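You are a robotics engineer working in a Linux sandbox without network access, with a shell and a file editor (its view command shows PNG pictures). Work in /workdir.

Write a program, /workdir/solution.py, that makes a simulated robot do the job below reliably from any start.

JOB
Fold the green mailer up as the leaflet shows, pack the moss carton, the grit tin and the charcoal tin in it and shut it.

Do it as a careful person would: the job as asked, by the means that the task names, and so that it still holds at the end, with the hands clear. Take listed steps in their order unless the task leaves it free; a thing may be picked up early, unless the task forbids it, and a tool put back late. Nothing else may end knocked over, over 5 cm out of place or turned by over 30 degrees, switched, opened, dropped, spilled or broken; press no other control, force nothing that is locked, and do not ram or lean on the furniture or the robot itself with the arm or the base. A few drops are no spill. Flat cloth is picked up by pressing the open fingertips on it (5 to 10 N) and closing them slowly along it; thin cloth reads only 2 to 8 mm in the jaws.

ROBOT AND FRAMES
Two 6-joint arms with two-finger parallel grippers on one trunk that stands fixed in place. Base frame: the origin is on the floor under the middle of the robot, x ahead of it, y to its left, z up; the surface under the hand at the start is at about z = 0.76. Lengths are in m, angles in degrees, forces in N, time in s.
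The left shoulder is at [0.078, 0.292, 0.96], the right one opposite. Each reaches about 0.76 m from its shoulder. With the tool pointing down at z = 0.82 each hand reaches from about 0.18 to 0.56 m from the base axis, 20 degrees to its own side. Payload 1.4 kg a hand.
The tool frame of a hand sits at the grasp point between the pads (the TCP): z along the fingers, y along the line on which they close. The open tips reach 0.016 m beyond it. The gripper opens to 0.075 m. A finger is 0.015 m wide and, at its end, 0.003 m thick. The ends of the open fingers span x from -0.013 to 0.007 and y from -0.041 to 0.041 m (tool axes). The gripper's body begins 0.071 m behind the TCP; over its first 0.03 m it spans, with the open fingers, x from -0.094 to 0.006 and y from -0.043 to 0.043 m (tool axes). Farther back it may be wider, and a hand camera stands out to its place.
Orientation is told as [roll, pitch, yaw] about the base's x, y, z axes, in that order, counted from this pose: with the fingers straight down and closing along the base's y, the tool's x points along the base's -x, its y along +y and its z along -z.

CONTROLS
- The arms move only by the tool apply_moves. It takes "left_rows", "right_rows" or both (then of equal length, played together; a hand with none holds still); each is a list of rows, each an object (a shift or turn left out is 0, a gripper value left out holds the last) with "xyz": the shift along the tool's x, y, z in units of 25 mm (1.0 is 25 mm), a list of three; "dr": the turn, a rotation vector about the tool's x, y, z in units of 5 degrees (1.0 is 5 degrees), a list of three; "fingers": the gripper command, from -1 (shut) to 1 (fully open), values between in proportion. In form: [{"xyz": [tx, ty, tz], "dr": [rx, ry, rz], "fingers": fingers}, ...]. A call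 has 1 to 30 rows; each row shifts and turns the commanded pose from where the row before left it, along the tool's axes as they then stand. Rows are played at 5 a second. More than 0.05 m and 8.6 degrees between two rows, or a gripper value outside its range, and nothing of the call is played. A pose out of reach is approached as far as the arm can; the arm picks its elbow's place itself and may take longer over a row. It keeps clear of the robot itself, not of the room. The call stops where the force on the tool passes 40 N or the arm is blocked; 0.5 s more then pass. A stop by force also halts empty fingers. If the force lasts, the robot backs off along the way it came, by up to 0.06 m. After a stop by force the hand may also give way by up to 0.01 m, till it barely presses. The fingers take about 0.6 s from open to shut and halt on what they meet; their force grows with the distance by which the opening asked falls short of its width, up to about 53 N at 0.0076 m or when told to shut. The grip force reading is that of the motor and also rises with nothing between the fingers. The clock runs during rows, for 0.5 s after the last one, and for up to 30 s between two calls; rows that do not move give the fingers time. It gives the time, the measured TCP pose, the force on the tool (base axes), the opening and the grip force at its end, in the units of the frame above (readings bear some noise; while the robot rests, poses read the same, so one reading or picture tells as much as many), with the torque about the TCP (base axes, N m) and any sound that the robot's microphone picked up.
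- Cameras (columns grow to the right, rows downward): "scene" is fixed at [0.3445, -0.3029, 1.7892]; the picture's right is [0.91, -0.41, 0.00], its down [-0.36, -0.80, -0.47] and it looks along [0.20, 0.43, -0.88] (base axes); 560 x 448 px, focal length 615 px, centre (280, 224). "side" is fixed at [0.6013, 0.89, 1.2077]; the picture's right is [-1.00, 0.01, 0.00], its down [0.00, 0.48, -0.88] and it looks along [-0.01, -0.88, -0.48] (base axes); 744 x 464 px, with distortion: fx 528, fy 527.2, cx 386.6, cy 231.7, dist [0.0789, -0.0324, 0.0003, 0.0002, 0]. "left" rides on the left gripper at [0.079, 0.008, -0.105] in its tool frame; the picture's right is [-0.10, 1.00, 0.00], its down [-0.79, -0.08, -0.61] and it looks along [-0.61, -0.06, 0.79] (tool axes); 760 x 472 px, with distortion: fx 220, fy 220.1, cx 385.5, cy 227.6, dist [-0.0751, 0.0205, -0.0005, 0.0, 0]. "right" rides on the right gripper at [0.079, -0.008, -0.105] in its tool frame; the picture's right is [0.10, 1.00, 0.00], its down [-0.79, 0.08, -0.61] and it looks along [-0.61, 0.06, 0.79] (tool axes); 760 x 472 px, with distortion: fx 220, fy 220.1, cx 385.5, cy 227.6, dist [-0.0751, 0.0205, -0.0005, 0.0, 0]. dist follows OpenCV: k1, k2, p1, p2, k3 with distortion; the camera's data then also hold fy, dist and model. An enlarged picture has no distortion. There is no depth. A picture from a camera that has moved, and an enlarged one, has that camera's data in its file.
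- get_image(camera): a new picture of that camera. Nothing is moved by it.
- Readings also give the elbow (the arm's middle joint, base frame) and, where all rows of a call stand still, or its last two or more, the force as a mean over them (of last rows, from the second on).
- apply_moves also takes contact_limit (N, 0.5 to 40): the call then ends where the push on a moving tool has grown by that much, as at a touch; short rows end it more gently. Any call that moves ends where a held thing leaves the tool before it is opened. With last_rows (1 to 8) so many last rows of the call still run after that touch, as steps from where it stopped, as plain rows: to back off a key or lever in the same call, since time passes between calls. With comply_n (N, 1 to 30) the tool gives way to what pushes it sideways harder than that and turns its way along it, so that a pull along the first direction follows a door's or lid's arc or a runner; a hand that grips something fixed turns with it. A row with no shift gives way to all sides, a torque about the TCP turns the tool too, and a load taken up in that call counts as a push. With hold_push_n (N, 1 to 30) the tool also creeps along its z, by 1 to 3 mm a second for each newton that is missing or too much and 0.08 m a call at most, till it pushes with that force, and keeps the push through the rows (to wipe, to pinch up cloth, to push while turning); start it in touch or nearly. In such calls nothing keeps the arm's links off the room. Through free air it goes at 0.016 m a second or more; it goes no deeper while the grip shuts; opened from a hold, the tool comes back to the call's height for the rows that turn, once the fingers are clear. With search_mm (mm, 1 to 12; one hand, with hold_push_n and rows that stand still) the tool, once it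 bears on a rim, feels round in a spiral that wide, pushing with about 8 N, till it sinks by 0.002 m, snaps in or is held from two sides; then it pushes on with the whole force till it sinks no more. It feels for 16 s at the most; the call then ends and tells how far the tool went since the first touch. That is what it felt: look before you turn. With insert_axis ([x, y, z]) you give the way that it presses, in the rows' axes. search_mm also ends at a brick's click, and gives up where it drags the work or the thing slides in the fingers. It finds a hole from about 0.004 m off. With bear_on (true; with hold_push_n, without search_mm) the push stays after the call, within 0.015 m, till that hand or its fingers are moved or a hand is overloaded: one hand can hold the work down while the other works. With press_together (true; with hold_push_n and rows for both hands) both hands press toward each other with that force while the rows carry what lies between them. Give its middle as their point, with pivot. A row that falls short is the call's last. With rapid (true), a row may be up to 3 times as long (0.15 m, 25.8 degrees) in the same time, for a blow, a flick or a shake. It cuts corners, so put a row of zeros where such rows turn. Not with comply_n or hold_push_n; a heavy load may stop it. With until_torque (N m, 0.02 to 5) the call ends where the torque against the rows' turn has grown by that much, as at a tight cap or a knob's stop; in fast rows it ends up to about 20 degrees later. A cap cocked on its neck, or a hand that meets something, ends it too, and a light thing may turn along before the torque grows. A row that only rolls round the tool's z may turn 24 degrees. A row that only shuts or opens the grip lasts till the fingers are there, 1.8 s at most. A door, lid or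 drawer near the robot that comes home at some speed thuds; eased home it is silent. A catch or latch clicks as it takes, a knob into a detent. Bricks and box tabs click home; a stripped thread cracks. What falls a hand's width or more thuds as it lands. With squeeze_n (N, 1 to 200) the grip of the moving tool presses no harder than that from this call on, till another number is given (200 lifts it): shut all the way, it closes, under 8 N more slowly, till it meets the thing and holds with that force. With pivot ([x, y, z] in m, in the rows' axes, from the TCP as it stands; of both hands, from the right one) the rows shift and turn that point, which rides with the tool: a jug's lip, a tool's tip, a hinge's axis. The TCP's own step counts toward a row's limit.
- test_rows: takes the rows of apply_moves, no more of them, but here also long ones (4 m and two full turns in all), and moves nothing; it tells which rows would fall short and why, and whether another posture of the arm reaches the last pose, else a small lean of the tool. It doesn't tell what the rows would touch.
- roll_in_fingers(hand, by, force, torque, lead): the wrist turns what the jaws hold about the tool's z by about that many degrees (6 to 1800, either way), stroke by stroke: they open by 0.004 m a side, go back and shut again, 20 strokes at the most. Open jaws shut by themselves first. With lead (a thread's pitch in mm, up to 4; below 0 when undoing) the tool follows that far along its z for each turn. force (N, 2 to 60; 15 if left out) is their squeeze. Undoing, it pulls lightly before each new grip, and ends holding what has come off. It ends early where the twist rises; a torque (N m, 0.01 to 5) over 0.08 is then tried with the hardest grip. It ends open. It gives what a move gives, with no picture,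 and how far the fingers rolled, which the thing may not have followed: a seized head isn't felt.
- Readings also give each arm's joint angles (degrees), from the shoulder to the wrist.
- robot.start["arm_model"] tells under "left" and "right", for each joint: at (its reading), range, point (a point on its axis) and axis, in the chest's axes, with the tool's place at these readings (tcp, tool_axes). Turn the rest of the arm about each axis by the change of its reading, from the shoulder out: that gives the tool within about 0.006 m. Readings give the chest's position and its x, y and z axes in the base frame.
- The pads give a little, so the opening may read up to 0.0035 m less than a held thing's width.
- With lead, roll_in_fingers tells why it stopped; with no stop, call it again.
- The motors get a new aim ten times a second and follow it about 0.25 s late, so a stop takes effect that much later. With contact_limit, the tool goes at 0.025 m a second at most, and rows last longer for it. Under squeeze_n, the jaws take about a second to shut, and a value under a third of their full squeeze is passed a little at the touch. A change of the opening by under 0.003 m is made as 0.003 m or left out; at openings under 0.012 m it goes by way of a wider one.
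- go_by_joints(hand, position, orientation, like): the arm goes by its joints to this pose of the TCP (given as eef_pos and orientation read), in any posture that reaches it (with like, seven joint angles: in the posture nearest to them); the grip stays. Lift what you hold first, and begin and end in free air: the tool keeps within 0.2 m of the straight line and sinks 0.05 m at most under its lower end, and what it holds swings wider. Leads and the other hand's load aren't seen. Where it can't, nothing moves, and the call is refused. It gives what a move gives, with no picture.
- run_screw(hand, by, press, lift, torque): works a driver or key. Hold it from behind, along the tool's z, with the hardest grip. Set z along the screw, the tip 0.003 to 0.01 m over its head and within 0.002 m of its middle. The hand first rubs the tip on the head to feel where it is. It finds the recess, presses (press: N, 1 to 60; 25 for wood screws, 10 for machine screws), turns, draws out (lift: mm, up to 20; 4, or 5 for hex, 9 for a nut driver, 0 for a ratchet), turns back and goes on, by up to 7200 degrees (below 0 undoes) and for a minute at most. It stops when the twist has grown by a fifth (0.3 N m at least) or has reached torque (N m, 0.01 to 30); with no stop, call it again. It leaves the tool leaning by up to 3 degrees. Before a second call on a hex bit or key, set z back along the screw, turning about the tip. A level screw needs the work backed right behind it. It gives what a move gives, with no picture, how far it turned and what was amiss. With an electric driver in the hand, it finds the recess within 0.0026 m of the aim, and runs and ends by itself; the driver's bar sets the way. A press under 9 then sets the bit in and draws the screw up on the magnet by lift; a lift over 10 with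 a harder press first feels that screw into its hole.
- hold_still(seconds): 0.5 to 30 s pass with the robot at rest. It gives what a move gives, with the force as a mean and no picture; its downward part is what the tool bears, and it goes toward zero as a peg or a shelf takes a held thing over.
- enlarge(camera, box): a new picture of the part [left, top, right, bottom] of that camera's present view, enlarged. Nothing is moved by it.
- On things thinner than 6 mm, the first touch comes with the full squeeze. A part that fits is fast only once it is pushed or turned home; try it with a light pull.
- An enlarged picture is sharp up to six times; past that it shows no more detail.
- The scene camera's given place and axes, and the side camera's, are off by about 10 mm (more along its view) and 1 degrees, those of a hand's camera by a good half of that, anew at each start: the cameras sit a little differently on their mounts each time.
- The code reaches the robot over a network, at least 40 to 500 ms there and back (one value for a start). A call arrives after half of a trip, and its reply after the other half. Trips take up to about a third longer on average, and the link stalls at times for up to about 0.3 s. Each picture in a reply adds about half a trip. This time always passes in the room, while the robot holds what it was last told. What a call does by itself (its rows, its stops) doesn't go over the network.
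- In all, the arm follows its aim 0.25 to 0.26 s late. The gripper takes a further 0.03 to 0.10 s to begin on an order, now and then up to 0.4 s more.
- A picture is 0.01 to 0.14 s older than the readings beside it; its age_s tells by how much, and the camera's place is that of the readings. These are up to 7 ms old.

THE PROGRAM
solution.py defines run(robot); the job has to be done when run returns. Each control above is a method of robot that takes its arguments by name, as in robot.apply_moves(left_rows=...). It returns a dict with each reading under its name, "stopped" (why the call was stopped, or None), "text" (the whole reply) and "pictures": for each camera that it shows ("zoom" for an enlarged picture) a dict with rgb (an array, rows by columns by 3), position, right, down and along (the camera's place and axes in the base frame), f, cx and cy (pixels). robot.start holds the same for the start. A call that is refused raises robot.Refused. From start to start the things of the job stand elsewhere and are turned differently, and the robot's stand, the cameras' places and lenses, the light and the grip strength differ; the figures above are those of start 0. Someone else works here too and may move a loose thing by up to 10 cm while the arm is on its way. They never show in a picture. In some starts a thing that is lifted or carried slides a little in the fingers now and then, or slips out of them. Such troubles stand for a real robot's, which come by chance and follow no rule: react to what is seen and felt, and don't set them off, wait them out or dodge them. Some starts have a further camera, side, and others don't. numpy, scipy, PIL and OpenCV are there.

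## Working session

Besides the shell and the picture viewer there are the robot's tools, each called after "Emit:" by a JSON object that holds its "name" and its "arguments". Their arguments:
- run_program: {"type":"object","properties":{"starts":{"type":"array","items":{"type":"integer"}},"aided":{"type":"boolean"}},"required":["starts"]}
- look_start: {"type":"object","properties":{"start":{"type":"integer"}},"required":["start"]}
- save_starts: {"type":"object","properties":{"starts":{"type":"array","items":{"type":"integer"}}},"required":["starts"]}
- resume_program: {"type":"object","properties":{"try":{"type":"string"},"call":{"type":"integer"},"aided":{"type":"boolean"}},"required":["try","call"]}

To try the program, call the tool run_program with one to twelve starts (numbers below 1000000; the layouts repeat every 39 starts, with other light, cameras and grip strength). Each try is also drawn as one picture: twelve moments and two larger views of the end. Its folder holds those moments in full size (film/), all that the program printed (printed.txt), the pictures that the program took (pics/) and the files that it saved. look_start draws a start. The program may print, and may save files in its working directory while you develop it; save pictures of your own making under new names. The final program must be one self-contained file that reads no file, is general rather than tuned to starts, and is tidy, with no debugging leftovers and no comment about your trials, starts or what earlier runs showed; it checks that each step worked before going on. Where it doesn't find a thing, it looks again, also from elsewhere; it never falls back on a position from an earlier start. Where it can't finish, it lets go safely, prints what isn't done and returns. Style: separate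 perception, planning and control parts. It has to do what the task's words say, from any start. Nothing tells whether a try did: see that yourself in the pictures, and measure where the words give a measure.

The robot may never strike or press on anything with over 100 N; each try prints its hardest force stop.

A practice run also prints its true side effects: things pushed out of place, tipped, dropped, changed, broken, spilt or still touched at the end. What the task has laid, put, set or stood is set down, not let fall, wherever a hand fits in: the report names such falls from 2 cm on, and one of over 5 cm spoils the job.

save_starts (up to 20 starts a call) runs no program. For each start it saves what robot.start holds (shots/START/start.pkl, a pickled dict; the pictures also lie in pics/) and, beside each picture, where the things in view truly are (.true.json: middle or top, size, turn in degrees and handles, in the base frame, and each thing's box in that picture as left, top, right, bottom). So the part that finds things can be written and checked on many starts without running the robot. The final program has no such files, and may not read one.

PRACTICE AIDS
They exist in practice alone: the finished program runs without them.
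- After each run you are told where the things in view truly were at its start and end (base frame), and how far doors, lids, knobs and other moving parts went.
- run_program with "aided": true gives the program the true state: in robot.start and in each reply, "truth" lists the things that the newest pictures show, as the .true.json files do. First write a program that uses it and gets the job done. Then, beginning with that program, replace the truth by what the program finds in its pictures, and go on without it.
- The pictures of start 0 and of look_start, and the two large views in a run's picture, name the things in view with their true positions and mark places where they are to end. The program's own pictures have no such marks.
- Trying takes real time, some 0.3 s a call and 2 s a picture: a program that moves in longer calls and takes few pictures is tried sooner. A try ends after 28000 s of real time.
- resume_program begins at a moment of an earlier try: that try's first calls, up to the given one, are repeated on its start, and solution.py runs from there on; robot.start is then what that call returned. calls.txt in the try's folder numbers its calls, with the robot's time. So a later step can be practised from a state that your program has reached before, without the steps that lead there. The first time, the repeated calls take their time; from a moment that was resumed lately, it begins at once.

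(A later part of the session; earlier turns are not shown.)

```bash
cd /workdir; cat src/d_ctl.py src/d_work.py
```

```text
# ======================================================================================
# Control
# ======================================================================================

class Bump(Trouble):
    """A move was stopped before its end."""


class Hands:
    """Moves the two hands through true poses with given pushes, and takes the pictures."""

    def __init__(self, robot):
        self.robot, self.reading = robot, robot.start
        self.arms = {hand: Arm(hand) for hand in SIDE}
        self.aim = {hand: self.read_pose(hand) for hand in SIDE}
        self.opening = {hand: self.reading[f'{hand}_opening'] for hand in SIDE}
        self.push = {hand: np.zeros(3) for hand in SIDE}
        self.adrift = set(SIDE)  # the hands whose commanded pose is only roughly known
        self.cameras = {}
        self.clicks = 0
        self.laden = False

    def read_pose(self, hand):
        roll, pitch, yaw = self.reading[f'{hand}_orientation']
        return frame(turn(Z, yaw) @ turn(Y, pitch) @ turn(X, roll) @ Arm.DOWN,
                     self.reading[f'{hand}_eef_pos'])

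    def joints(self, hand):
        return self.arms[hand].true_joints(self.read_pose(hand), -self.push[hand])

    def pose(self, hand):
        return self.arms[hand].true_pose(self.read_pose(hand), -self.push[hand])

    def tip(self, hand, point=TIP):
        return carry(self.pose(hand), point)

    def force(self, hand, point=TIP):
        arm = self.arms[hand]
        return arm.exerted(arm.solve(self.aim[hand]), arm.solve(self.read_pose(hand)), point)

    def astray(self, hand):
        """Whether a free hand rests further from its aim than friction explains."""
        step = difference(self.aim[hand], self.read_pose(hand))
        return norm(step[:3]) > 0.006 or norm(step[3:]) > 1.5

    def width(self, hand):
        return self.reading[f'{hand}_opening']

    def balls(self, hand):
        return self.arms[hand].balls(self.joints(hand), self.width(hand))

    def view(self, camera, box=None):
        """A new picture, with the camera's pose as far as it has been measured."""
        if box is None:
            picture = self.robot.get_image(camera=camera)['pictures'][camera]
        else:
            picture = self.robot.enlarge(camera=camera, box=box)['pictures']['zoom']
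        view = View(picture)
        if camera in self.cameras:
            view.pose = self.cameras[camera]
        elif camera in SIDE and self.arms[camera].mount is not None:
            view.pose = self.pose(camera) @ self.arms[camera].mount
            view.doubt = np.r_[[0.002] * 3, [0.5] * 3]
        view.blockers = tuple(np.concatenate(part) for part in zip(*map(self.balls, SIDE)))
        return view

    def send(self, **arguments):
        """Make one call of rows; returns why it was stopped, if it was."""
        try:
            self.reading = self.robot.apply_moves(**arguments)
        except self.robot.Refused as refusal:
            return f'refused: {refusal}'
        self.clicks += (self.reading.get('heard') or '').count('click')
        return self.reading['stopped'] or ''

    def play(self, steps, rest=2, **options):
        """Play each hand's list of (motors' aim, opening), one row for each, and let them rest."""
        rows = {}
        for hand, aims in steps.items():
            rows[hand] = []
            for aim, opening in aims:
                pose = self.arms[hand].forward(aim)
                step = difference(self.aim[hand], pose)
                rows[hand].append({'xyz': (step[:3] / 0.025).tolist(), 'dr': (step[3:] / 5).tolist(),
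                                   'fingers': float(np.clip(2 * opening / WIDE - 1, -1, 1))})
                self.aim[hand], self.opening[hand] = pose, opening
        count = max(map(len, rows.values())) + rest
        for first in range(0, count, 30):
            reason = self.send(**options, **{f'{hand}_rows': (part + [{}] * count)[first:min(first + 30, count)]
                                             for hand, part in rows.items()})
            if reason or 'approached as far as' in self.reading['text']:
                meant = {hand: [(self.arms[hand].solve(self.aim[hand]), self.opening[hand])] for hand in SIDE}
                for hand in SIDE if reason else rows:
                    self.aim[hand] = self.read_pose(hand)
                    self.adrift.add(hand)
                if 'left the tool' in reason and not self.laden:
                    row = re.search(r'row (\d+)', reason)
                    done = first + (max(int(row.group(1)), 1) if row else 30)
                    return self.resume(meant | steps, done, rest, **options)
                for hand in SIDE if reason else rows:
                    self.push[hand] = np.zeros(3)
                raise Bump(reason or 'a pose was out of reach')

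    def anchor(self, hand, place):
        """Make a commanded pose certain again: go by the joints to a place close by, pointing down."""
        with contextlib.suppress(self.robot.Refused):
            self.reading = self.robot.go_by_joints(hand=hand, position=place.tolist(), orientation=[0, 0, 0],
                                                   like=list(self.reading[f'{hand}_joint angles']))
            if not self.reading['stopped']:
                self.aim[hand] = frame(Arm.DOWN, place)
                self.adrift.discard(hand)

    def resume(self, steps, done, rest, **options):
        """Go on with steps that were cut short because card slid in the fingers."""
        left = {}
        for hand, aims in steps.items():
            (aim, opening), *later = aims[min(done, len(aims)) - 1:]
            start = self.arms[hand].solve(self.aim[hand])
            count = int(3 * self.rows_between(hand, start, aim)) + 1
            left[hand] = [(joints, opening) for joints in np.linspace(start, aim, count + 1)[1:]] + later
        self.play(left, rest, **options)

    def rows_between(self, hand, start, end):
        step = difference(*self.arms[hand].forward(np.array([start, end])))
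        return max(norm(step[:3]) / 0.036, norm(step[3:]) / 7.5)

    def travel(self, hand, path, opening, rest=1):
        """Follow closely spaced joint angles through free air."""
        arm = self.arms[hand]
        aims = np.vstack([arm.solve(self.aim[hand]), arm.motor_aim(arm.base @ arm.forward(path[1:]))])
        times = np.cumsum([0] + [self.rows_between(hand, a, b) + 1e-6 for a, b in zip(aims, aims[1:])])
        count = int(times[-1] + 3)
        speeds = np.minimum(1, 0.35 * np.minimum(np.arange(count) + 1, count - np.arange(count)))
        ticks = np.cumsum(speeds) / speeds.sum() * times[-1]
        self.push[hand] = np.zeros(3)
        self.play({hand: [(np.array([np.interp(t, times, column) for column in aims.T]), opening)
                          for t in ticks]}, rest)

    def follow(self, *strokes, rest=2, **options):
        """Run strokes of one hand or of both, waypoint by waypoint and in step."""
        steps = {stroke.hand: [] for stroke in strokes}
        last = {hand: (self.arms[hand].solve(self.aim[hand]), self.opening[hand]) for hand in steps}
        for index in range(len(strokes[0].ways)):
            goals, count = {}, 1
            for stroke in strokes:
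                hand, way, arm = stroke.hand, stroke.ways[index], self.arms[stroke.hand]
                aim = arm.motor_aim(stroke.poses[index], way.push, way.point)
                if np.isnan(aim).any():
                    raise NoWay('a pose is out of reach')
                goals[hand], self.push[hand] = (aim, way.opening), way.push
                travel = norm(carry(arm.forward(aim) - arm.forward(last[hand][0]), TIP))
                count = max(count, self.rows_between(hand, last[hand][0], aim), 5 * travel / way.speed - 0.2)
            for hand, goal in goals.items():
                steps[hand] += zip(*(np.linspace(a, b, int(np.ceil(count)) + 1)[1:]
                                     for a, b in zip(last[hand], goal)))
            last = goals
        self.play(steps, rest, **options)

    def run(self, stroke):
        """Follow a stroke; at waypoints that are checked, make up for what the tip falls short."""
        done, shift = 0, np.zeros(3)
        for index, way in enumerate(stroke.ways):
            for _ in range(way.checks):
                self.follow(stroke.part(min(done, index), index + 1).moved(frame(place=shift)))
                done = index + 1
                short = carry(stroke.poses[index], way.point) - self.tip(stroke.hand, way.point)
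                if norm(short) < 0.003 or norm(self.force(stroke.hand, way.point) - way.push) > 7:
                    break
                shift = limited(shift + limited(short, 0.012), 0.028)
            if way.dwell:
                self.reading = self.robot.hold_still(seconds=way.dwell)
            if way.checks > 1:
                shift = np.zeros(3)
        if done < len(stroke.ways):
            self.follow(stroke.part(done))

    def grip(self, hand, opening, rest=4, **options):
        self.play({hand: [(self.arms[hand].solve(self.aim[hand]), opening)]}, rest, **options)

    def ease(self, hand, pose):
        """Move slowly to a nearby pose with no push, or as far toward it as things allow."""
        with contextlib.suppress(Trouble):
            way = Way(carry(pose, TIP), None, self.opening[hand], speed=0.05)
            self.follow(Stroke(hand, [way], pose[:3, :3]), rest=1)

    def slacken(self, hand):
        """Take all load off a hand where it is, and loosen its grip."""
        if self.push[hand].any() or norm(self.force(hand)) > 6:
            self.ease(hand, self.pose(hand))
        width = self.width(hand)
        with contextlib.suppress(Trouble):
            self.grip(hand, min(width + 0.014, WIDE) if width > self.opening[hand] + 0.0008 else width, 2, squeeze_n=200)


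PARK = {'left': frame(Arm.DOWN, [0.30, 0.37, 1.02]), 'right': frame(Arm.DOWN, [0.30, -0.35, 1.02])}
LOOKOUTS = [(0.30, 0.35, 1.02), (0.40, 0.17, 1.02), (0.36, 0.47, 1.02), (0.30, 0.08, 1.04)]  # x, y to its own side, z
CREASE_RANGES = {'front': (0, 110), 'back': (0, 100), 'lid': (-10, 92), 'tuck': (0, 110)} | {
    f'{hand} {part}': span for hand in SIDE for part, span in (
        ('front ear', (-50, 100)), ('back ear', (-20, 100)), ('outer', (0, 90)), ('top', (0, 100)),
        ('inner', (0, 100)), ('wing', (0, 110)))}

Hold = collections.namedtuple('Hold', 'kind stroke way')


class Worker:
    """Keeps track of how things stand, and takes the hands to their work and away from it."""

    def __init__(self, robot):
        self.hands = Hands(robot)
        self.arms = self.hands.arms
        start = {name: View(picture) for name, picture in robot.start['pictures'].items()}
        self.seats = {hand: inverse(self.hands.read_pose(hand)) @ start[hand].pose for hand in SIDE}
        self.scene, self.views = start['scene'], []
        self.planner = Planner(self.arms, Room(*find_table(self.scene)))
        self.mailer = Mailer(on_table(5, 0, 0))
        self.hold = None
        self.worked, self.latched = set(), set()

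    @property
    def room(self):
        return self.planner.room

    # Looking

    def survey(self):
        """Find the blank, and measure the arms and cameras against it."""
        for hand in SIDE:
            self.park(hand)
        blank = self.find_blank()
        sightings, mounts = [], {}
        for hand in SIDE:
            views = []
            for pose in self.planner.survey_poses(hand, blank, self.seats[hand], self.hands.balls(OTHER[hand])):
                self.go(hand, pose, WIDE, rest=2)
                views.append(self.hands.view(hand))
                camera, information, fit = camera_from_blank(views[-1], blank, [0.02] * 3 + [3] * 3)
                if fit > 0.5:
                    sightings.append((hand, self.hands.read_pose(hand), camera, information))
            mounts[hand] = mount_from_fingers(views[:3], self.seats[hand])
            self.park(hand)
            before, self.scene = self.scene, self.hands.view('scene')
            if blank_shift(before, self.scene, blank) > 0.003:
                raise Moved('the blank has been moved')
            if sum(sighting[0] == hand for sighting in sightings) < 4:
                raise Trouble(f'the {hand} camera does not see the blank')
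        self.mailer = calibrate(self.arms, sightings, mounts, self.seats, blank)
        self.scene.pose = self.hands.cameras['scene'] = camera_from_blank(
            self.scene, self.mailer, [0.015] * 3 + [1.5] * 3, (14, 8, 5, 3, 2))[0]
        self.planner.room = Room(*find_table(self.scene))

    def find_blank(self):
        for _ in self.lookouts(SIDE):
            self.scene = self.hands.view('scene')
            blank, share = find_blank([self.scene])
            if share > 0.5:
                return blank
        raise Trouble('the flat mailer is not to be seen')

    def lookouts(self, hands):
        """Take hands to one place after another, from which they see and at which they hide other things."""
        for index, place in enumerate(LOOKOUTS):
            for hand in hands:
                if index == 0:
                    self.park(hand)
                elif index < 3 or hand == 'right':
                    self.go(hand, frame(Arm.DOWN, np.multiply(place, [1, SIDE[hand], 1])), rest=2)
            yield

    def close_up(self, place, half=110):
        """An enlarged picture from the scene camera."""
        reach, size = np.array([half, 0.8 * half]), np.array(self.scene.rgb.shape[1::-1])
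        middle = np.clip(self.scene.pixels(place), reach, size - reach).round()
        return self.hands.view('scene', np.r_[middle - reach, middle + reach].astype(int).tolist())

    def spreads(self):
        """By how much each crease that is still free may be off its expected angle."""
        fixed = [name for hand in self.latched for name in side_parts(hand)]
        spreads = {name: 4 if name in ('back', 'lid') else 6 if name in self.worked else 2.5
                   for name in self.mailer.angles if name not in fixed}
        return spreads | ({'front': 2, 'back': 2} if self.latched else {})

    def look(self, *changed):
        """Fit the mailer's state to new pictures; the named creases may be at any angle."""
        self.worked.update(changed)
        spreads = self.spreads()

        def sight(expected, names):
            return sight_mailer(self.views, expected, spreads, {
                name: span for name, span in CREASE_RANGES.items() if name in names and spreads.get(name, 0) > 2})

        self.views = [self.close_up(self.mailer.at(40, 0, 60)), *map(self.hands.view, SIDE)]
        sighting = sight(self.mailer, changed)
        if sighting.agreement < 0.55:
            moved = self.mailer if self.hold else relocated(self.hands.view('scene'), self.mailer, 2, 60)
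            self.views[0] = self.close_up(moved.at(40, 0, 60))
            sighting = max(sighting, sight(moved, self.worked), key=lambda result: result.agreement)
        if sighting.agreement < 0.35:
            raise Trouble('the mailer is not seen as it should be')
        self.mailer = sighting.mailer

    def find_goods(self):
        """Find the goods and their tray; goods that are known to be in the mailer may stay unseen."""
        room, views, found = self.room, [], {}
        for _ in self.lookouts(['right']):
            views += [self.hands.view('scene'), self.hands.view('right'), *self.views[:2]]
            for name, rough in find_goods(views, room, self.mailer).items():
                pose, sureness = locate_good(views, name, rough, room, self.mailer)
                if sureness > 0.3:
                    found[name] = pose
            unseen = [name for name in GOODS if name not in found and name not in room.contents]
            tray = find_tray(found)
            if not unseen and (tray is not None or room.tray is not None):
                break
        for name, pose in found.items():
            room.note(name, pose, self.mailer)
        room.tray = room.tray if tray is None else tray
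        if unseen:
            raise Trouble(f'the {unseen[0]} is not to be seen')

    # Choosing

    def options(self, hand, variants, choices, alone=False):
        """The strokes for variants of waypoints, best first; unless alone, clear of the other arm as it stands."""
        other = None if alone else self.hands.balls(OTHER[hand])
        strokes = [stroke for rank, ways in enumerate(variants)
                   for stroke in self.planner.strokes(hand, ways, (choices[0], choices[1] + 0.5 * rank), other)]
        return ranked(strokes)

    def finger_options(self, hand, build, pitches, rolls, alone=False):
        """The strokes that one finger leads, with the fingers one behind the other and either in front."""
        other = None if alone else self.hands.balls(OTHER[hand])
        return ranked([stroke for finger in (-1, 1) for ways in build(finger) for stroke in self.planner.strokes(
            hand, ways, postures(self.mailer.pose, pitches, rolls, either(90 * finger)), other)])

    # Moving

    def go(self, hand, pose, opening=None, rest=1, load=0.):
        """Take a hand to a pose through free air."""
        opening = self.hands.opening[hand] if opening is None else opening
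        start, goal = self.hands.joints(hand), self.arms[hand].joints_at(pose)
        other = self.hands.balls(OTHER[hand])
        if not sphere_gaps(*self.arms[hand].balls(goal, opening), *other) > Planner.APART / 2:
            raise NoWay(f'the {hand} hand cannot get there')
        for width in (opening, self.hands.opening[hand]):
            path = self.planner.path(hand, start, goal, width, self.mailer, other, load)
            if path is not None:
                return self.hands.travel(hand, path, width, rest)
        raise NoWay(f'the {hand} hand finds no free way')

    def parked(self, hand):
        return norm(self.hands.tip(hand) - carry(PARK[hand], TIP)) < 0.045

    def park(self, hand):
        if not self.parked(hand):
            self.go(hand, PARK[hand], rest=2)
        if hand in self.hands.adrift or self.hands.astray(hand):
            self.hands.anchor(hand, PARK[hand][:3, 3])

    def approach(self, stroke):
        """Go to the start of a stroke, and make sure that a loose mailer is still where it was."""
        self.go(stroke.hand, stroke.poses[0], stroke.ways[0].opening)
        if self.hold is None:
            planned = self.mailer
            self.look()
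            if self.mailer.distance(planned.pose) > 0.009:
                raise Moved('the mailer has been moved')
            self.mailer = planned

    def perform(self, stroke, *changed):
        self.approach(stroke)
        self.worked.update(changed)
        self.hands.run(stroke)
        self.mailer = stroke.ways[-1].mailer
        self.look(*changed)

    # Holding

    def holds(self, kind, hand):
        return self.hold is not None and (self.hold.kind, self.hold.stroke.hand) == (kind, hand)

    def press_on(self, kind, stroke):
        self.approach(stroke)
        self.hands.follow(stroke.part(1, 4))
        self.hold = Hold(kind, stroke, stroke.ways[3])

    def grip(self, kind, stroke, moves=0):
        """Take hold of a wall, and make the stroke's first moves with it."""
        self.approach(stroke)
        self.hands.follow(stroke.part(0, 2))
        self.hands.grip(stroke.hand, 0)
        if not 0.0008 < self.hands.width(stroke.hand) < 0.0135:
            raise Trouble(f'the {stroke.hand} hand has not got hold of the wall')
        self.hands.run(stroke.part(2, 3 + moves))
        self.hold = Hold(kind, stroke, stroke.ways[2 + moves])
        self.mailer = self.hold.way.mailer

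    def tilt(self, move=np.eye(4)):
        """Move the gripped mailer away from where it stands, or back there."""
        self.hands.follow(self.hold.stroke.along(carried(self.hold.way, move).but(speed=0.04)))

    def bear_down(self, force=12):
        self.hands.follow(self.hold.stroke.along(self.hold.way.but(push=-force * Z, speed=0.04)))

    def turn_front(self, angle):
        """Turn the front wall in the hand that grips it."""
        way = self.hold.way
        move = hinge(way.mailer.at(-56.5, 0, 1.5), way.mailer.along(Y), angle - way.mailer.angles['front'])
        self.hold = self.hold._replace(way=carried(way, move).but(mailer=way.mailer.folded({'front': angle})))
        self.mailer = self.mailer.folded({'front': angle})
        self.tilt()

    def let_go(self):
        """Take the load off, open the fingers, and leave the way the hand came."""
        _, stroke, way = self.hold
        first, second = stroke.ways[:2]
        loose = Way(way.place, way.mailer, first.opening, facing=way.facing, swing=way.swing)
        if self.hands.push[stroke.hand].any():
            self.hands.follow(stroke.along(loose.but(opening=way.opening, speed=0.05)), rest=1)
        if loose.opening != way.opening:
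            self.hands.grip(stroke.hand, loose.opening, 3)
        self.hold = None
        back = way.swing @ first.swing.T @ (first.place - second.place)
        self.hands.follow(stroke.along(loose.but(place=way.place + back, facing=0 * Z)), rest=0)

    def release(self):
        """Take both hands away from the mailer, the one that holds it last, and look at it."""
        if self.hold is not None:
            self.park(OTHER[self.hold.stroke.hand])
            self.let_go()
        if not all(map(self.parked, SIDE)):
            self.withdraw()
            self.look()

    def withdraw(self):
        """Park both hands; a hand that finds no way first draws back a little."""
        for attempt, hand in itertools.product(range(5), SIDE):
            try:
                self.park(hand)
            except Trouble:
                if attempt:
                    pose = self.hands.pose(hand)
                    self.hands.ease(hand, frame(place=0.04 * unit(Z - pose[:3, 2])) @ pose)

    def recover(self):
        """After a mishap: let go of everything, take both hands away, and see how things stand."""
        self.hold = None
        for hand in SIDE:
            self.hands.slacken(hand)
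        with contextlib.suppress(Trouble):
            self.look(*self.worked)
        self.withdraw()
        for _ in self.lookouts(SIDE):
            with contextlib.suppress(Trouble):
                self.look(*self.worked)
                return self.withdraw()
        raise Trouble('the mailer is not to be seen')
```

```bash
cd /workdir; sed -n 150,352p src/a_geo.py
```

```text
    beads([-10, 0, -122], [60, 0, -122], 9, 6), beads([85, 0, -121], [85, 0, -121], 21, 1)])
FINGERS = 2 * len(FINGER_BALLS)
GRIPPER = FINGERS + len(HAND_BALLS)


def gripper_balls(opening):
    """Spheres that fill the gripper, in the tool frame; the fingers come first."""
    finger = FINGER_BALLS + [0, opening / 2, 0, 0]
    return np.vstack([finger, finger * [1, -1, 1, 1], HAND_BALLS])


class Arm:
    """Kinematics of one arm, with the errors of its readings once they are measured."""

    LOW = np.array([-148, -88, 2, -88, 2, -118.])
    HIGH = np.array([173, 118, 175, 88, 178, 118.])
    DRAWN_AT = np.array([0, 0, 90, 90, 90, 0.])
    DOWN = np.diag([-1., 1, -1])
    STIFFNESS = np.radians([80, 80, 80, 10, 10, 10])  # N m per degree, seen by the readings
    SAG = np.array([0.06, 0.06, 0.08, 0.3, 0.3, 0.3])  # degrees per N m, not seen by them
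    FRICTION = np.array([0.1, 0.3, 0.15, 0.15, 0.18, 0.2])  # degrees by which joints stick
    MASSES = ((1, mm(80, 0, 1100), 1.4), (2, mm(200, 0, 1284), 1.0), (3, mm(360, 0, 1250), 0.47),
              (4, mm(325, 0, 1200), 0.4), (5, mm(315, 0, 1120), 0.7))
    LINK_BALLS = (
        (4, beads([325, 0, 1210], [325, 0, 1190], 32, 2)),
        (3, np.r_[beads([360, 0, 1275], [375, 0, 1240], 32, 2),
                  beads([375, 0, 1210], [400, 0, 1210], 38, 2)]),
        (2, np.r_[beads([325, -12, 1284], [325, 12, 1284], 36, 2),
                  beads([290, 0, 1284], [160, 0, 1284], 36, 4),
                  beads([120, 0, 1280], [80, 0, 1224], 45, 2)]),
        (1, beads([80, 0, 1224], [80, 0, 1066], 42, 4)))

    def __init__(self, hand):
        self.side = side = SIDE[hand]
        self.across = mm(0, 300 * side, 0)
        self.pivots = self.across + mm([60, 0, 919], [80, 0, 960], [80, 0, 1224], [325, 0, 1284],
                                       [325, 0, 1210], [325, 0, 1210])
        self.axes = np.array([-side * Z, Y, Y, Y, side * X, side * Z])
        self.flange = frame(self.DOWN, self.across + mm(281, 0, 1043.7))
        self.offsets = np.zeros(6)
        self.base = np.eye(4)
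        self.mount = None

    def links(self, joints):
        poses, pose = [], np.eye(4)
        for i in range(6):
            pose = pose @ hinge(self.pivots[i], self.axes[i], joints[..., i] - self.DRAWN_AT[i])
            poses.append(pose)
        return np.stack(poses, -3)

    def forward(self, joints):
        return self.links(joints)[..., 5, :, :] @ self.flange

    def solve(self, pose):
        """Joint angles of the ideal arm for tool poses; NaN where they are out of reach."""
        wrist = carry(pose, mm(-44, 0, -166.3)) - self.across - mm(60, 0, 960)
        heading = np.degrees(np.arctan2(wrist[..., 1], wrist[..., 0]))
        rotation = turn(Z, -heading) @ pose[..., :3, :3]
        pitch = np.degrees(np.arctan2(-rotation[..., 0, 2], -rotation[..., 2, 2]))
        roll = np.degrees(np.arcsin(np.clip(rotation[..., 1, 2], -1, 1)))
        rest = turn(X, -roll) @ turn(Y, -pitch) @ rotation @ self.DOWN
        spin = np.degrees(np.arctan2(rest[..., 1, 0], rest[..., 0, 0]))
        out = norm(wrist[..., :2]) - 0.02 + 0.074 * sind(pitch)
        up = wrist[..., 2] + 0.074 * cosd(pitch)
        upper, fore = 0.264, np.hypot(0.245, 0.06)
        cosine = (out ** 2 + up ** 2 - upper ** 2 - fore ** 2) / (2 * upper * fore)
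        bend = np.arccos(np.where(abs(cosine) <= 1, cosine, np.nan))
        shoulder = np.degrees(np.arctan2(out, up)
                              - np.arctan2(fore * np.sin(bend), upper + fore * np.cos(bend)))
        elbow = np.degrees(bend + np.arctan2(0.06, 0.245))
        return np.stack([-self.side * heading, shoulder, elbow, 180 + pitch - shoulder - elbow,
                         90 + self.side * roll, self.side * spin], -1)

    def torques(self, joints, force=np.zeros(3), point=TIP):
        """Joint torques of the arm's weight, and of a force on a point of the tool."""
        links = self.links(joints)
        pivots, axes = carry(links, self.pivots), rotate(links, self.axes)

        def moments(place, load):
            return (np.cross(place[..., None, :] - pivots, load[..., None, :]) * axes).sum(-1)

        weight = sum(moments(carry(links[..., i, :, :], centre + self.across), -9.81 * mass * Z)
                     * (np.arange(6) <= i) for i, centre, mass in self.MASSES)
        return weight, moments(carry(links[..., 5, :, :] @ self.flange, point), np.asarray(force))

    def true_joints(self, read_pose, force=np.zeros(3)):
        joints = self.solve(read_pose)
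        return joints + self.offsets + self.SAG * sum(self.torques(joints, force))

    def true_pose(self, read_pose, force=np.zeros(3)):
        return self.base @ self.forward(self.true_joints(read_pose, force))

    def joints_at(self, pose):
        return self.solve(inverse(self.base) @ pose)

    def motor_aim(self, pose, push=np.zeros(3), point=TIP):
        """The motors' aim that rests the tool at a true pose while it pushes with a force."""
        joints = self.joints_at(pose)
        weight, load = self.torques(joints, push, point)
        return joints - self.offsets - self.SAG * (weight - load) + load / self.STIFFNESS

    def exerted(self, aim, joints, point=TIP):
        """The force with which a point of the tool pushes, by how far the joints trail their aim."""
        levers = np.stack([self.torques(joints, axis, point)[1] for axis in np.eye(3)], 1)
        return np.linalg.lstsq(levers / (self.STIFFNESS * self.FRICTION)[:, None],
                               (aim - joints) / self.FRICTION, rcond=None)[0]

    def leeway(self, aim):
        """Degrees left to the nearest joint limit or to the stretched elbow."""
        room = np.minimum(aim - self.LOW, self.HIGH - aim).min(-1)
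        return np.nan_to_num(np.minimum(room, (aim[..., 2] - 20) / 2), nan=-90)

    def balls(self, joints, opening):
        """Centres and radii of the spheres that fill gripper and arm."""
        links = self.base @ self.links(joints)
        parts = [(links[..., 5, :, :] @ self.flange, gripper_balls(opening))]
        parts += [(links[..., i, :, :], balls + [*self.across, 0]) for i, balls in self.LINK_BALLS]
        centres = [balls[:, :3] @ np.swapaxes(pose[..., :3, :3], -1, -2) + pose[..., None, :3, 3]
                   for pose, balls in parts]
        return np.concatenate(centres, -2), np.concatenate([balls[:, 3] for _, balls in parts])


CARD = 0.003


class Panel:
    """A flat piece of the mailer: its parent, hinge and outline as they lie in the blank."""

    def __init__(self, parent, point, axis, outline):
        self.parent = parent
        self.point, self.axis = mm(*point, 0), np.array([*axis, 0.])
        self.outline = np.c_[mm(*outline), np.zeros(len(outline))]
        self.normals = np.cross(unit(np.roll(self.outline, -1, 0) - self.outline), Z)
        self.reach = (self.outline * self.normals).sum(1)

    def outside(self, points):
        """How far points, given in the panel's frame, lie beyond its outline."""
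        return (points @ self.normals.T - self.reach).max(-1)


def mailer_panels():
    def band(u0, u1, v):
        return [(u0, -v), (u1, -v), (u1, v), (u0, v)]

    def strip(v0, v1, u0, u1):
        return [(-u0, v0), (u0, v0), (u1, v1), (-u1, v1)]

    tuck = [(230.5, 77.5), (268, 77.5), (278, 74.5), (285, 67.5), (288, 58)]
    ear = [(60, 90), (118.8, 90), (117.2, 117), (103.6, 142.5), (63.5, 142.5), (60, 139)]
    wing = [(123.5, 83), (223, 83), (203.5, 137.7), (169, 137.7), (152.5, 126.3), (137.5, 113),
            (127.5, 98)]
    panels = {
        'floor': Panel(None, (0, 0), (1, 0), band(-56.5, 56.5, 93.3)),
        'front': Panel('floor', (-56.5, 0), (0, 1), band(-120.7, -56.5, 90)),
        'back': Panel('floor', (56.5, 0), (0, -1), band(56.5, 121.5, 90)),
        'lid': Panel('back', (121.5, 0), (0, -1), band(121.5, 230.5, 83)),
        'tuck': Panel('lid', (230.5, 0), (0, -1), [(u, -v) for u, v in tuck] + tuck[::-1])}
    paired = {
        'front ear': ('front', 90, [(-u, v) for u, v in ear[::-1]]),
        'back ear': ('back', 90, ear),
        'outer': ('floor', 93.3, strip(93.3, 158.3, 57.5, 57.5)),
        'top': ('outer', 158.3, strip(158.3, 165.2, 54, 54)),
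        'inner': ('top', 165.2, strip(165.2, 227.6, 54, 50.6)),
        'wing': ('lid', 83, wing)}
    for hand, side in SIDE.items():
        for name, (parent, v, outline) in paired.items():
            panels[f'{hand} {name}'] = Panel(
                f'{hand} {parent}' if parent in paired else parent, (0, side * v), (side, 0),
                [(u, side * w) for u, w in outline[::side]])
    return panels


PANELS = mailer_panels()


class Mailer:
    """The mailer's pose and the angles of its creases (0 is flat)."""

    def __init__(self, pose, angles=None):
        self.pose = pose
        self.angles = dict.fromkeys(list(PANELS)[1:], 0.) | (angles or {})
        self.frames = {'floor': pose @ frame(place=CARD / 2 * Z)}
        for name, angle in self.angles.items():
            panel = PANELS[name]
            self.frames[name] = self.frames[panel.parent] @ hinge(panel.point, panel.axis, angle)

    def folded(self, angles):
        return Mailer(self.pose, self.angles | angles)

    def moved(self, pose):
        return Mailer(pose, self.angles)

    def at(self, u, v, z=0, panel=None):
        """A place in millimetres of the mailer's frame, or of a panel as it lay in the blank."""
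        return carry(self.frames[panel] if panel else self.pose, mm(u, v, z))

    def along(self, direction):
        return rotate(self.pose, direction)

    def distance(self, pose):
        """How far the floor's corners lie from where they would lie in another pose."""
        corners = PANELS['floor'].outline
        return norm(carry(self.pose, corners) - carry(pose, corners)).max()
```

```bash
cd /workdir; ./sm 064; cat lg; cat mk; cat dev.py
```

```text
--- runs/064_start0/
fmag0 rfw38 [FAILED 76 Bump(a pose was out of reach) [raise_front, perform, run, follow, follow, play]] [RECOVER 76] rfw88 [FAILED 103 NoWay(a pose is out of reach) [raise_front, perform, run, follow, follow]] [RECOVER 103] rfw115 [FAILED 115 NoWay(no hand gets at place) [raise_front, first_of]] [RECOVER 115] rfw123 [FAILED 123 NoWay(no hand gets at place) [raise_front, first_of]] [RECOVER 123] rfw131 [FAILED 131 NoWay(no hand gets at place) [raise_front, first_of]] [RECOVER 131] rfw139 [FAILED 139 NoWay(no hand gets at place) [raise_front, first_of]] [RECOVER 139] [GAVE UP (could not raise front wall)]
--- runs/064_start1/
fmag0 rfw38 smwb100 ll120 rbw149 sfwu166 tlfe174 tlbe199 trfe207 trbe233 rrsw241 lriw253 [FAILED 332 (tabs have not clicked into their slots) [roll_over]] [RECOVER 332] rrsw343 rrsw366 rrsw378 rrsw390 rrsw402 [GAVE UP (could not raise right side wall)]
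--- runs/064_start11/
fmag0 rfw39 smwb115 ll136 ll165 [FAILED 170 NoWay(no hand gets at place) [lift_back, options, ranked]] [RECOVER 170] smwb178 [FAILED 184 (right hand has not got hold of wall) [set_out, grip]] [RECOVER 184] smwb193 [FAILED 201 (right hand has not got hold of wall) [set_out, grip]] [RECOVER 201] smwb210 [FAILED 216 (right hand has not got hold of wall) [set_out, grip]] [RECOVER 216] smwb225 [FAILED 231 (right hand has not got hold of wall) [set_out, grip]] [RECOVER 231] smwb240 [FAILED 246 (right hand has not got hold of wall) [set_out, grip]] [RECOVER 246] [GAVE UP (could not set mailer where both hands reach it)]
--- runs/064_start15/
fmag0 rfw38 smwb103 ll123 ll154 [FAILED 163 Moved(mailer has been moved) [lift_back, grip, approach]] [RECOVER 163] smwb174 ll187 [STOP 208 (right hand): the arm was blocked; the commanded] [FAILED 208 Bump(stopped in row 18 (right hand): arm was blocked; commanded pose is now measured one) [lift_back, follow, follow, p] [RECOVER 208] smwb224 [FAILED 230 Moved(mailer has been moved) [set_out, grip, approach]] [RECOVER 230] smwb241 [FAILED 247 Moved(mailer has been moved) [set_out, grip, approach]] [RECOVER 247] smwb258 [FAILED 264 Moved(mailer has been moved) [set_out, grip, approach]] [RECOVER 264] smwb275 ll290 [FAILED 315 (mailer is not seen as it should be) [lift_back, look, look]] [RECOVER 315] smwb328 [FAILED 334 Moved(mailer has been moved) [set_out, grip, approach]] [RECOVER 334] smwb345 [FAILED 351 Moved(mailer has been moved) [set_out, grip, approach]] [RECOVER 351] smwb362 [FAILED 368 Moved(mailer has been moved) [set_out, grip, approach]] [RECOVER 368] smwb379 [FAILED 385 Moved(mailer has been moved) [set_out, grip, approach]] [RECOVER 385] smwb396 [FAILED 402 Moved(mailer has been moved) [set_out, grip, approach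]] [RECOVER 402] [GAVE UP (could not set mailer where both hands reach it)]
--- runs/064_start20/
fmag0 rfw38 smwb77 ll96 rbw125 sfwu141 tlfe148 tlbe174 trfe182 trbe208 rrsw216 lriw228 [FAILED 307 (tabs have not clicked into their slots) [roll_over]] [RECOVER 307] lriw318 [STOP 359 (right hand): the arm was blocked; the commanded] [FAILED 360 Bump(stopped in row 12 (right hand): arm was blocked; commanded pose is now measured one) [roll_over, latch, follow, fo] [RECOVER 360] [STOP 361 (right hand): the held thing left the tool;] lriw378 [FAILED 385 (mailer is not seen as it should be) [roll_over, hold_upright, release, look, look]] [RECOVER 385] lriw398 [FAILED 405 (mailer is not seen as it should be) [roll_over, hold_upright, release, look, look]] [RECOVER 405] lriw418 [FAILED 425 (mailer is not seen as it should be) [roll_over, hold_upright, release, look, look]] [RECOVER 425] lriw438 [FAILED 445 (mailer is not seen as it should be) [roll_over, hold_upright, release, look, look]] [RECOVER 445] [GAVE UP (could not lock right inner wall)]
--- runs/064_start4/
fmag0 rfw38 smwb77 ll98 rbw127 sfwu144 tlfe151 tlbe176 trfe184 trbe210 rrsw218 lriw230 [STOP 262 (right hand): the arm was blocked; the commanded] [FAILED 263 Bump(stopped in row 6 (right hand): arm was blocked; commanded pose is now measured one) [roll_over, latch, follow, fol] [RECOVER 263] rrsw277 rrsw300 lriw312 [STOP 344 (right hand): the arm was blocked; the commanded] [FAILED 345 Bump(stopped in row 6 (right hand): arm was blocked; commanded pose is now measured one) [roll_over, latch, follow, fol] [RECOVER 345] smwb359 rrsw373 rrsw400 rrsw412 [GAVE UP (could not raise right side wall)]
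--- runs/064_start7/
fmag0 rfw38 smwb92 ll113 rbw142 sfwu158 tlfe165 tlbe191 trfe198 trbe225 rrsw232 lriw244 [STOP 308 (right hand): the arm was blocked; the commanded] [FAILED 309 Bump(stopped in row 8 (right hand): arm was blocked; commanded pose is now measured one) [roll_over, latch, follow, fol] [RECOVER 309] smwb321 rrsw335 rrsw362 rrsw374 rrsw386 lriw398 [STOP 426 (right hand): the arm was blocked; the commanded] [FAILED 427 Bump(stopped in row 11 (right hand): arm was blocked; commanded pose is now measured one) [roll_over, latch, follow, fo] [RECOVER 427] rrsw439 [GAVE UP (could not raise right side wall)]
--- runs/064_start9/
fmag0 rfw38 [STOP 44 (left hand): the force on the tool passed] [FAILED 44 Bump(stopped in row 1 (left hand): force on tool passed its limit at 40 N (readings are from after stop); commanded pose] [RECOVER 44] rfw55 smwb94 ll115 rbw144 sfwu160 tlfe167 tlbe192 trfe199 trbe225 rrsw232 lriw244 [FAILED 323 (tabs have not clicked into their slots) [roll_over]] [RECOVER 323] lriw334 [STOP 373 (right hand): the arm was blocked; the commanded] [FAILED 374 Bump(stopped in row 12 (right hand): arm was blocked; commanded pose is now measured one) [roll_over, latch, follow, fo] [RECOVER 374] lriw386 [STOP 425 (right hand): the arm was blocked; the commanded] [FAILED 426 Bump(stopped in row 12 (right hand): arm was blocked; commanded pose is now measured one) [roll_over, latch, follow, fo] [RECOVER 426] lriw438 [STOP 477 (right hand): the arm was blocked; the commanded] [FAILED 478 Bump(stopped in row 13 (right hand): arm was blocked; commanded pose is now measured one) [roll_over, latch, follow, fo] [RECOVER 478] smwb490 lriw504 [STOP 547 (right hand): the arm was blocked; the commanded] [FAILED 548 Bump(stopped in row 11 (right hand): arm was blocked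; commanded pose is now measured one) [roll_over, latch, follow, fo] [RECOVER 548] lriw560 [STOP 599 (right hand): the arm was blocked; the commanded] [FAILED 600 Bump(stopped in row 12 (right hand): arm was blocked; commanded pose is now measured one) [roll_over, latch, follow, fo] [RECOVER 600] [GAVE UP (could not lock right inner wall)]
#!/bin/bash
# ./lg RUN FROM_CALL TO_CALL
python3 - "$@" <<'P'
import sys,glob,re
f=glob.glob(f'/workdir/runs/{sys.argv[1]}/log.txt')[0]; a,b=int(sys.argv[2]),int(sys.argv[3]); n=0; last=''
for l in open(f):
    if 'TXT' in l or 'KEY' in l or 'VAR' in l: continue
    m=re.match(r'\s*(?:STOP |FAILED |RECOVER )?(\d+) ',l+' ') or re.search(r'^== .* (\d+) \d+s',l)
    if m: n=int(m.group(1))
    if not a<=n<=b: continue
    l=re.sub(r'\(the readings are from after.*?now the mea\w*| real \d+|stopped in |the force on the tool passed its limit|, *-?0\.0(?=,)','',l.strip()); l=re.sub(r' +',' ',l).replace('[ ','[').replace('. ]',']').replace(' ]',']')
    l=re.sub(r'(err|P) \[([^\]]*)\]',lambda m:m.group(1)[0]+'['+' '.join('%.0f'%float(x) if m.group(1)=='err' or abs(float(x))>5 else '%.1f'%float(x) for x in m.group(2).split())+']',l).replace('-0 ','0 ').replace('-0]','0]')
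    l=re.sub(r" B \[[^]]*\]","",l)
    if l.startswith('FAILED'): l=re.sub(r"Bump\(.*? \[","Bump [",l)
    if 'LOOK' in l:
        k=re.sub(r'.*mv[01] ','',l) if re.search(r'mv[01]\b',l) else l
        if k==last or re.search(r'mv0$',l): continue
        last=k
    print(l[:170])
P
#!/usr/bin/env python3
# ./mk final | ./mk "goal to stop before"|end LIMIT_S [run-prefix call] [-q]
import sys,glob,base64,zlib,os
a=[x for x in sys.argv[1:] if x!='-q']; s=''.join(open(f).read() for f in sorted(glob.glob('src/*.py')))
if a[0]!='final':
    ck=''
    if len(a)>2:
        f=glob.glob(f'runs/{a[2]}*/ck_{a[3]}.pkl')[0]; ck=base64.b64encode(zlib.compress(open(f,'rb').read())).decode(); print(f)
    peek=[] if '-q' in sys.argv else ['latch','roll_over','bend_tuck','curl_wing','shut']
    s+=f'\nLAST={a[0]!r}\nLIMIT={a[1]}\nPEEK={peek}\nCKPT=True\nCHECK={ck!r}\n'+open('dev.py').read()+(open('exp.py').read() if os.path.exists('exp.py') else '')
compile(s,'solution.py','exec'); open('solution.py','w').write(s)


# ---- dev hooks ----
import pickle,io,base64,zlib,traceback,time
np.set_printoptions(suppress=True,linewidth=220,precision=1)
_log=open('log.txt','a')
def log(*a): _log.write(' '.join(map(str,a))+'\n'); _log.flush()
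SHORT={'front wall':'front','back wall':'back','lid':'lid','tuck flap':'tuck'}
for _h in SIDE:
    for _a,_b in (('front ear',)*2,('back ear',)*2,('outer wall','outer'),('wall top','top'),('inner wall','inner'),('lid wing','wing')): SHORT[f'{_h} {_a}']=f'{_h} {_b}'
def ab(n): return ''.join(w[0] for w in n.split()) if ' ' in n else n[:2].upper()
def show(A): return ' '.join(('%s=%.1f' if n in('lid','back') and A.get('lid',0)>70 else '%s=%.0f')%(ab(n),a) for n,a in A.items() if abs(a)>=1.5)
class Spy:
    def __init__(s,r,n=0): s.r=r; s.n=n; s.start=r.start; s.Refused=r.Refused; s.truth={}; s.t=0; s.pic=None; s.note(r.start)
    def note(s,x):
        for t in x.get('truth',[]): s.truth[t['name']]=t
        s.t=x.get('time_s',s.t)
        if x.get('pictures'): s.pic=list(x['pictures'].values())[0]
    def __getattr__(s,name):
        def f(**k):
            x=getattr(s.r,name)(**k); s.n+=1; s.note(x)
            if name in('apply_moves','hold_still'):
                for k2 in x:
                    if k2 not in('text','pictures','truth','stopped','time_s') and not k2.startswith(('left','right','chest','stopped')): log('   KEY',s.n,k2,x[k2])
                for l in x['text'].split('\n'):
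                    if not l.startswith(('left_','right_','time_s','chest','left joints','right joints')): log('   TXT',s.n,l[:200])
            return x
        return f
class Pk(pickle.Pickler):
    def persistent_id(s,o):
        if isinstance(o,Spy): return '@robot'
        if isinstance(o,type) and globals().get(o.__name__) is o: return o.__name__
class Un(pickle.Unpickler):
    def persistent_load(s,p): return s.robot if p=='@robot' else globals()[p]
_send=Hands.send
def send(s,**k):
    r=_send(s,**k)
    if r: log('   STOP',s.robot.n,r[:150],*[(h[0],np.round(s.reading[h+'_wrist_force']).tolist(),s.push[h].round().tolist()) for h in SIDE])
    return r
Hands.send=send
_anchor=Hands.anchor
def anchor(s,h,p):
    d=difference(s.aim[h],s.read_pose(h)); _anchor(s,h,p); log('   anchor',s.robot.n,h[0],d[:3]*1000,d[3:],s.reading['stopped'] or '')
Hands.anchor=anchor
_follow=Hands.follow
def follow(s,*st,**k):
    try: _follow(s,*st,**k)
    finally:
        for x in st:
            w=x.ways[-1]; B=inverse((w.mailer or JOB.mailer).pose); fn=[f.name for f in traceback.extract_stack()][-3:-1]
            tr=''
            if PEEK and fn[-1] in PEEK:
                s.robot.truth={}; JOB.close_up(JOB.mailer.at(20,0,50),80); m,miss,t=JOB.true_mailer()
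                tr='| box %s %.0f %s'%((B@m.pose)[:2,3]*1000,yaw_of(B@m.pose),show({n:a for n,a in m.angles.items() if ab(n) not in miss and not any(n in side_parts(h) for h in JOB.latched)}))
            log('   %d %s %s'%(s.robot.n,fn[-1],x.hand[0]),np.round(carry(B,w.place)*1000).astype(int),'err',rotate(B,s.tip(x.hand,w.point)-carry(x.poses[-1],w.point))*1000,'P',rotate(B,s.force(x.hand,w.point)),'op %.1f'%(1000*s.width(x.hand)),tr)
Hands.follow=follow
_sight=sight_mailer
def sight_mailer(views,expected,spreads,ranges):
    r=_sight(views,expected,spreads,ranges); JOB.last=r.agreement; m,miss,t=JOB.true_mailer()
    pickle.dump(dict(call=JOB.hands.robot.n,views=[(v.tag,v.pose,v.blockers) for v in views],truth=(m.pose,m.angles),expected=(expected.pose,expected.angles),got=(r.mailer.pose,r.mailer.angles),spreads=spreads,ranges=ranges,missing=miss),open('looks.pkl','ab'))
    return r
_view=Hands.view
def view(s,c,box=None):
    v=_view(s,c,box); v.tag=(s.robot.n,c if box is None else 'zoom'); return v
Hands.view=view
_locate=locate_good
def locate_good(views,name,pose,room,mailer):
    p,q=_locate(views,name,pose,room,mailer); t=JOB.hands.robot.truth.get(name); I=inverse(mailer.pose)
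    log('    good',name[:4],len(views),'q%.2f'%q,np.round(carry(I,p[:3,3])[:2]*1000),'%.0f'%wrap(yaw_of(I@p),180),*(['err',(p[:2,3]-carry(JOB.gauge,t['centre'])[:2])*1000,'%.0f'%wrap(yaw_of(p)-t['yaw'],180),'z%.0f'%(1000*(t['foot_top_z'][0]-TABLE)),t['tilt']] if t else []))
    return p,q
class DevJob(Job):
    gauge=np.eye(4)
    def true_mailer(s):
        R=s.hands.robot; t=R.truth.get('green mailer')
        pose=s.gauge@on_table(*t['centre'][:2],t['yaw']+90) if t else s.mailer.pose
        A={SHORT[n[13:]]:t['now'] for n,t in R.truth.items() if n[13:] in SHORT and 'now' in t}
        return Mailer(pose,s.mailer.angles|A),[ab(n) for n in s.mailer.angles if n not in A],t
    def survey(s):
        R=s.hands.robot; Job.survey(s); t=R.truth.get('green mailer')
        if t: s.gauge=s.mailer.pose@inverse(on_table(*t['centre'][:2],t['yaw']+90)); log('  gauge',difference(on_table(*t['centre'][:2],t['yaw']+90),s.mailer.pose)*[1e3,1e3,1e3,1,1,1],'table %.3f %.3f'%(s.room.front,s.room.left))
    def look(s,*a):
        R=s.hands.robot; R.truth={}; e=s.mailer
        try: Job.look(s,*a)
        finally:
            m,miss,t=s.true_mailer(); d=difference(m.pose,s.mailer.pose); A=s.mailer.angles
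            E=' '.join('%s=%.0f%s'%(ab(n),A[n],'?' if ab(n) in miss else '(%.0f)'%m.angles[n] if abs(m.angles[n]-A[n])>3 else '') for n in A if (abs(A[n])>3 or abs(m.angles[n])>3) and not(any(n in side_parts(h) for h in s.latched) and abs(m.angles[n]-A[n])<4))
            log('%d %.0fs LOOK ag%.2f'%(R.n,R.t,s.last),np.round(s.mailer.pose[:2,3]*1000).astype(int),'%.0f'%yaw_of(s.mailer.pose),'e%.1f/%.1f'%(norm(d[:2])*1000,d[5]) if t else 'e?','mv%.0f'%(s.mailer.distance(e.pose)*1000),'TILT%s'%t['tilt'] if t and t['tilt'] else '',E)
    def recover(s): log('  RECOVER',s.hands.robot.n); Job.recover(s)
    def attempt(s,step):
        R=s.hands.robot; s.hands.reading={k:v for k,v in s.hands.reading.items() if k not in('pictures','truth')}
        if R.t>LIMIT or step.goal.startswith(LAST): raise Over
        if CKPT:
            V=s.views; s.views=[]; k=vars(s.scene).copy()
            for n in('excess','greenness','light'): setattr(s.scene,n,None)
            s.scene.rgb=np.zeros(s.scene.rgb.shape,bool)
            with open(f'ck_{R.n}.pkl','wb') as f: Pk(f).dump((s,R.n))
            vars(s.scene).update(k); s.views=V
        log('==',step.goal,R.n,'%.0fs'%R.t,'real %.0f'%(time.time()-T0)); act=step.action
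        def action():
            try: act()
            except Trouble as e: log('FAILED',R.n,repr(e)[:160],[f.name for f in traceback.extract_tb(e.__traceback__)][1:]); raise
        return Job.attempt(s,step._replace(action=action))
_Job=Job
def run(robot):
    global JOB,T0,print
    spy=Spy(robot); T0=time.time(); print=lambda *a:None
    if CHECK:
        u=Un(io.BytesIO(zlib.decompress(base64.b64decode(CHECK)))); u.robot=spy; JOB,spy.n=u.load(); JOB.hands.reading=robot.start
    else: JOB=DevJob(spy)
    try: JOB.work(); JOB.release(); log('DONE',spy.n,'%.0fs'%spy.t,'real %.0f'%(time.time()-T0))
    except Over: log('OVER',spy.n,'%.0fs'%spy.t,'real %.0f'%(time.time()-T0))
    except Exception as e: log('GAVE UP',repr(e) if isinstance(e,Trouble) else traceback.format_exc()[-900:])
```

```bash
cd /workdir; ./lg 064_start11 120 182
```

```text
122 201s LOOK ag0.90 [406 152] -14 e0.6/-0.7 mv0 FR=77
126 207s LOOK ag0.93 [406 152] -14 e0.6/-0.7 mv0 FR=76
127 grip r [-65 -30 37] e[-2 1 4] P[0.6 1.1 -2.5] op 32.1
129 run r [-63 -30 37] e[1 1 3] P[-0.8 -0.5 1.1] op 2.4
130 run r [-63 -30 37] e[3 3 5] P[-0.3 0.1 -0.6] op 2.4
131 run r [-63 -30 37] e[4 4 7] P[-0.2 0.1 -1.0] op 2.4
133 let_go r [-69 -30 86] e[-1 -2 -6] P[-0.9 -1.0 2.8] op 32.4
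136 219s LOOK ag0.96 [413 196] 11 e0.8/0.0 mv4 FR=77
== lift the lid 136 219s
140 225s LOOK ag0.88 [413 196] 11 e0.9/0.1 mv0 FR=77
145 grip r [-65 -30 37] e[0 2 4] P[0.7 0.8 -2.0] op 32.4
147 run r [-63 -30 37] e[-1 2 2] P[-0.1 -0.2 0.2] op 2.4
149 tilt r [-63 -30 37] e[-1 3 2] P[0.1 0.4 0.1] op 2.4
150 lift_back l [240 44 -25] e[6 11 -2] P[0.6 -2.9 -2.7] op 50.1
151 tilt r [-63 -30 37] e[-1 -4 3] P[0.2 0.4 -0.2] op 2.4
153 let_go r [-69 -30 86] e[0 0 -5] P[-0.2 -0.4 0.7] op 32.4
155 lift_back r [-25 -65 3] e[-2 2 2] P[0.4 0.2 -15] op 0.0
158 258s LOOK ag0.84 [415 185] 9 e1.2/-0.3 mv14 FR=76 BA=5 LI=4
160 run l [227 100 72] e[-1 -1 1] P[-1.5 0.9 2.9] op 50.1
161 let_go r [-25 -65 3] e[0 0 0] P[-0.4 -0.3 1.3] op 0.0
162 let_go r [-25 -65 23] e[-2 -2 -6] P[-0.6 -0.6 3.0] op 0.0
165 271s LOOK ag0.61 [427 178] 1 e0.7/0.1 mv28 TILT7 FR=85(75) BA=12(21)
== lift the lid 165 271s
170 282s LOOK ag0.56 [427 177] 1 e3.2/0.1 mv0 TILT21 FR=87(74) BA=-0(21)
FAILED 170 NoWay('no hand gets at the place') ['lift_back', 'options', 'ranked']
RECOVER 170
175 286s LOOK ag0.62 [438 176] 1 e7.8/0.0 mv11 TILT21 FR=95(74) BA=-22(21) LI=26? lbe=-5(0) rw=4?
178 286s LOOK ag0.64 [438 176] 1 e8.0/-0.0 mv0 TILT21 FR=95(74) BA=-23(21) LI=28? lbe=-6(0) rw=7?
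== set the mailer where both hands reach it 178 286s
182 295s LOOK ag0.57 [432 178] 1 e5.8/-0.5 mv7 TILT13 FR=100(73) BA=-10(21) LI=25? TU=-8? lbe=-7(0) rw=7?
```

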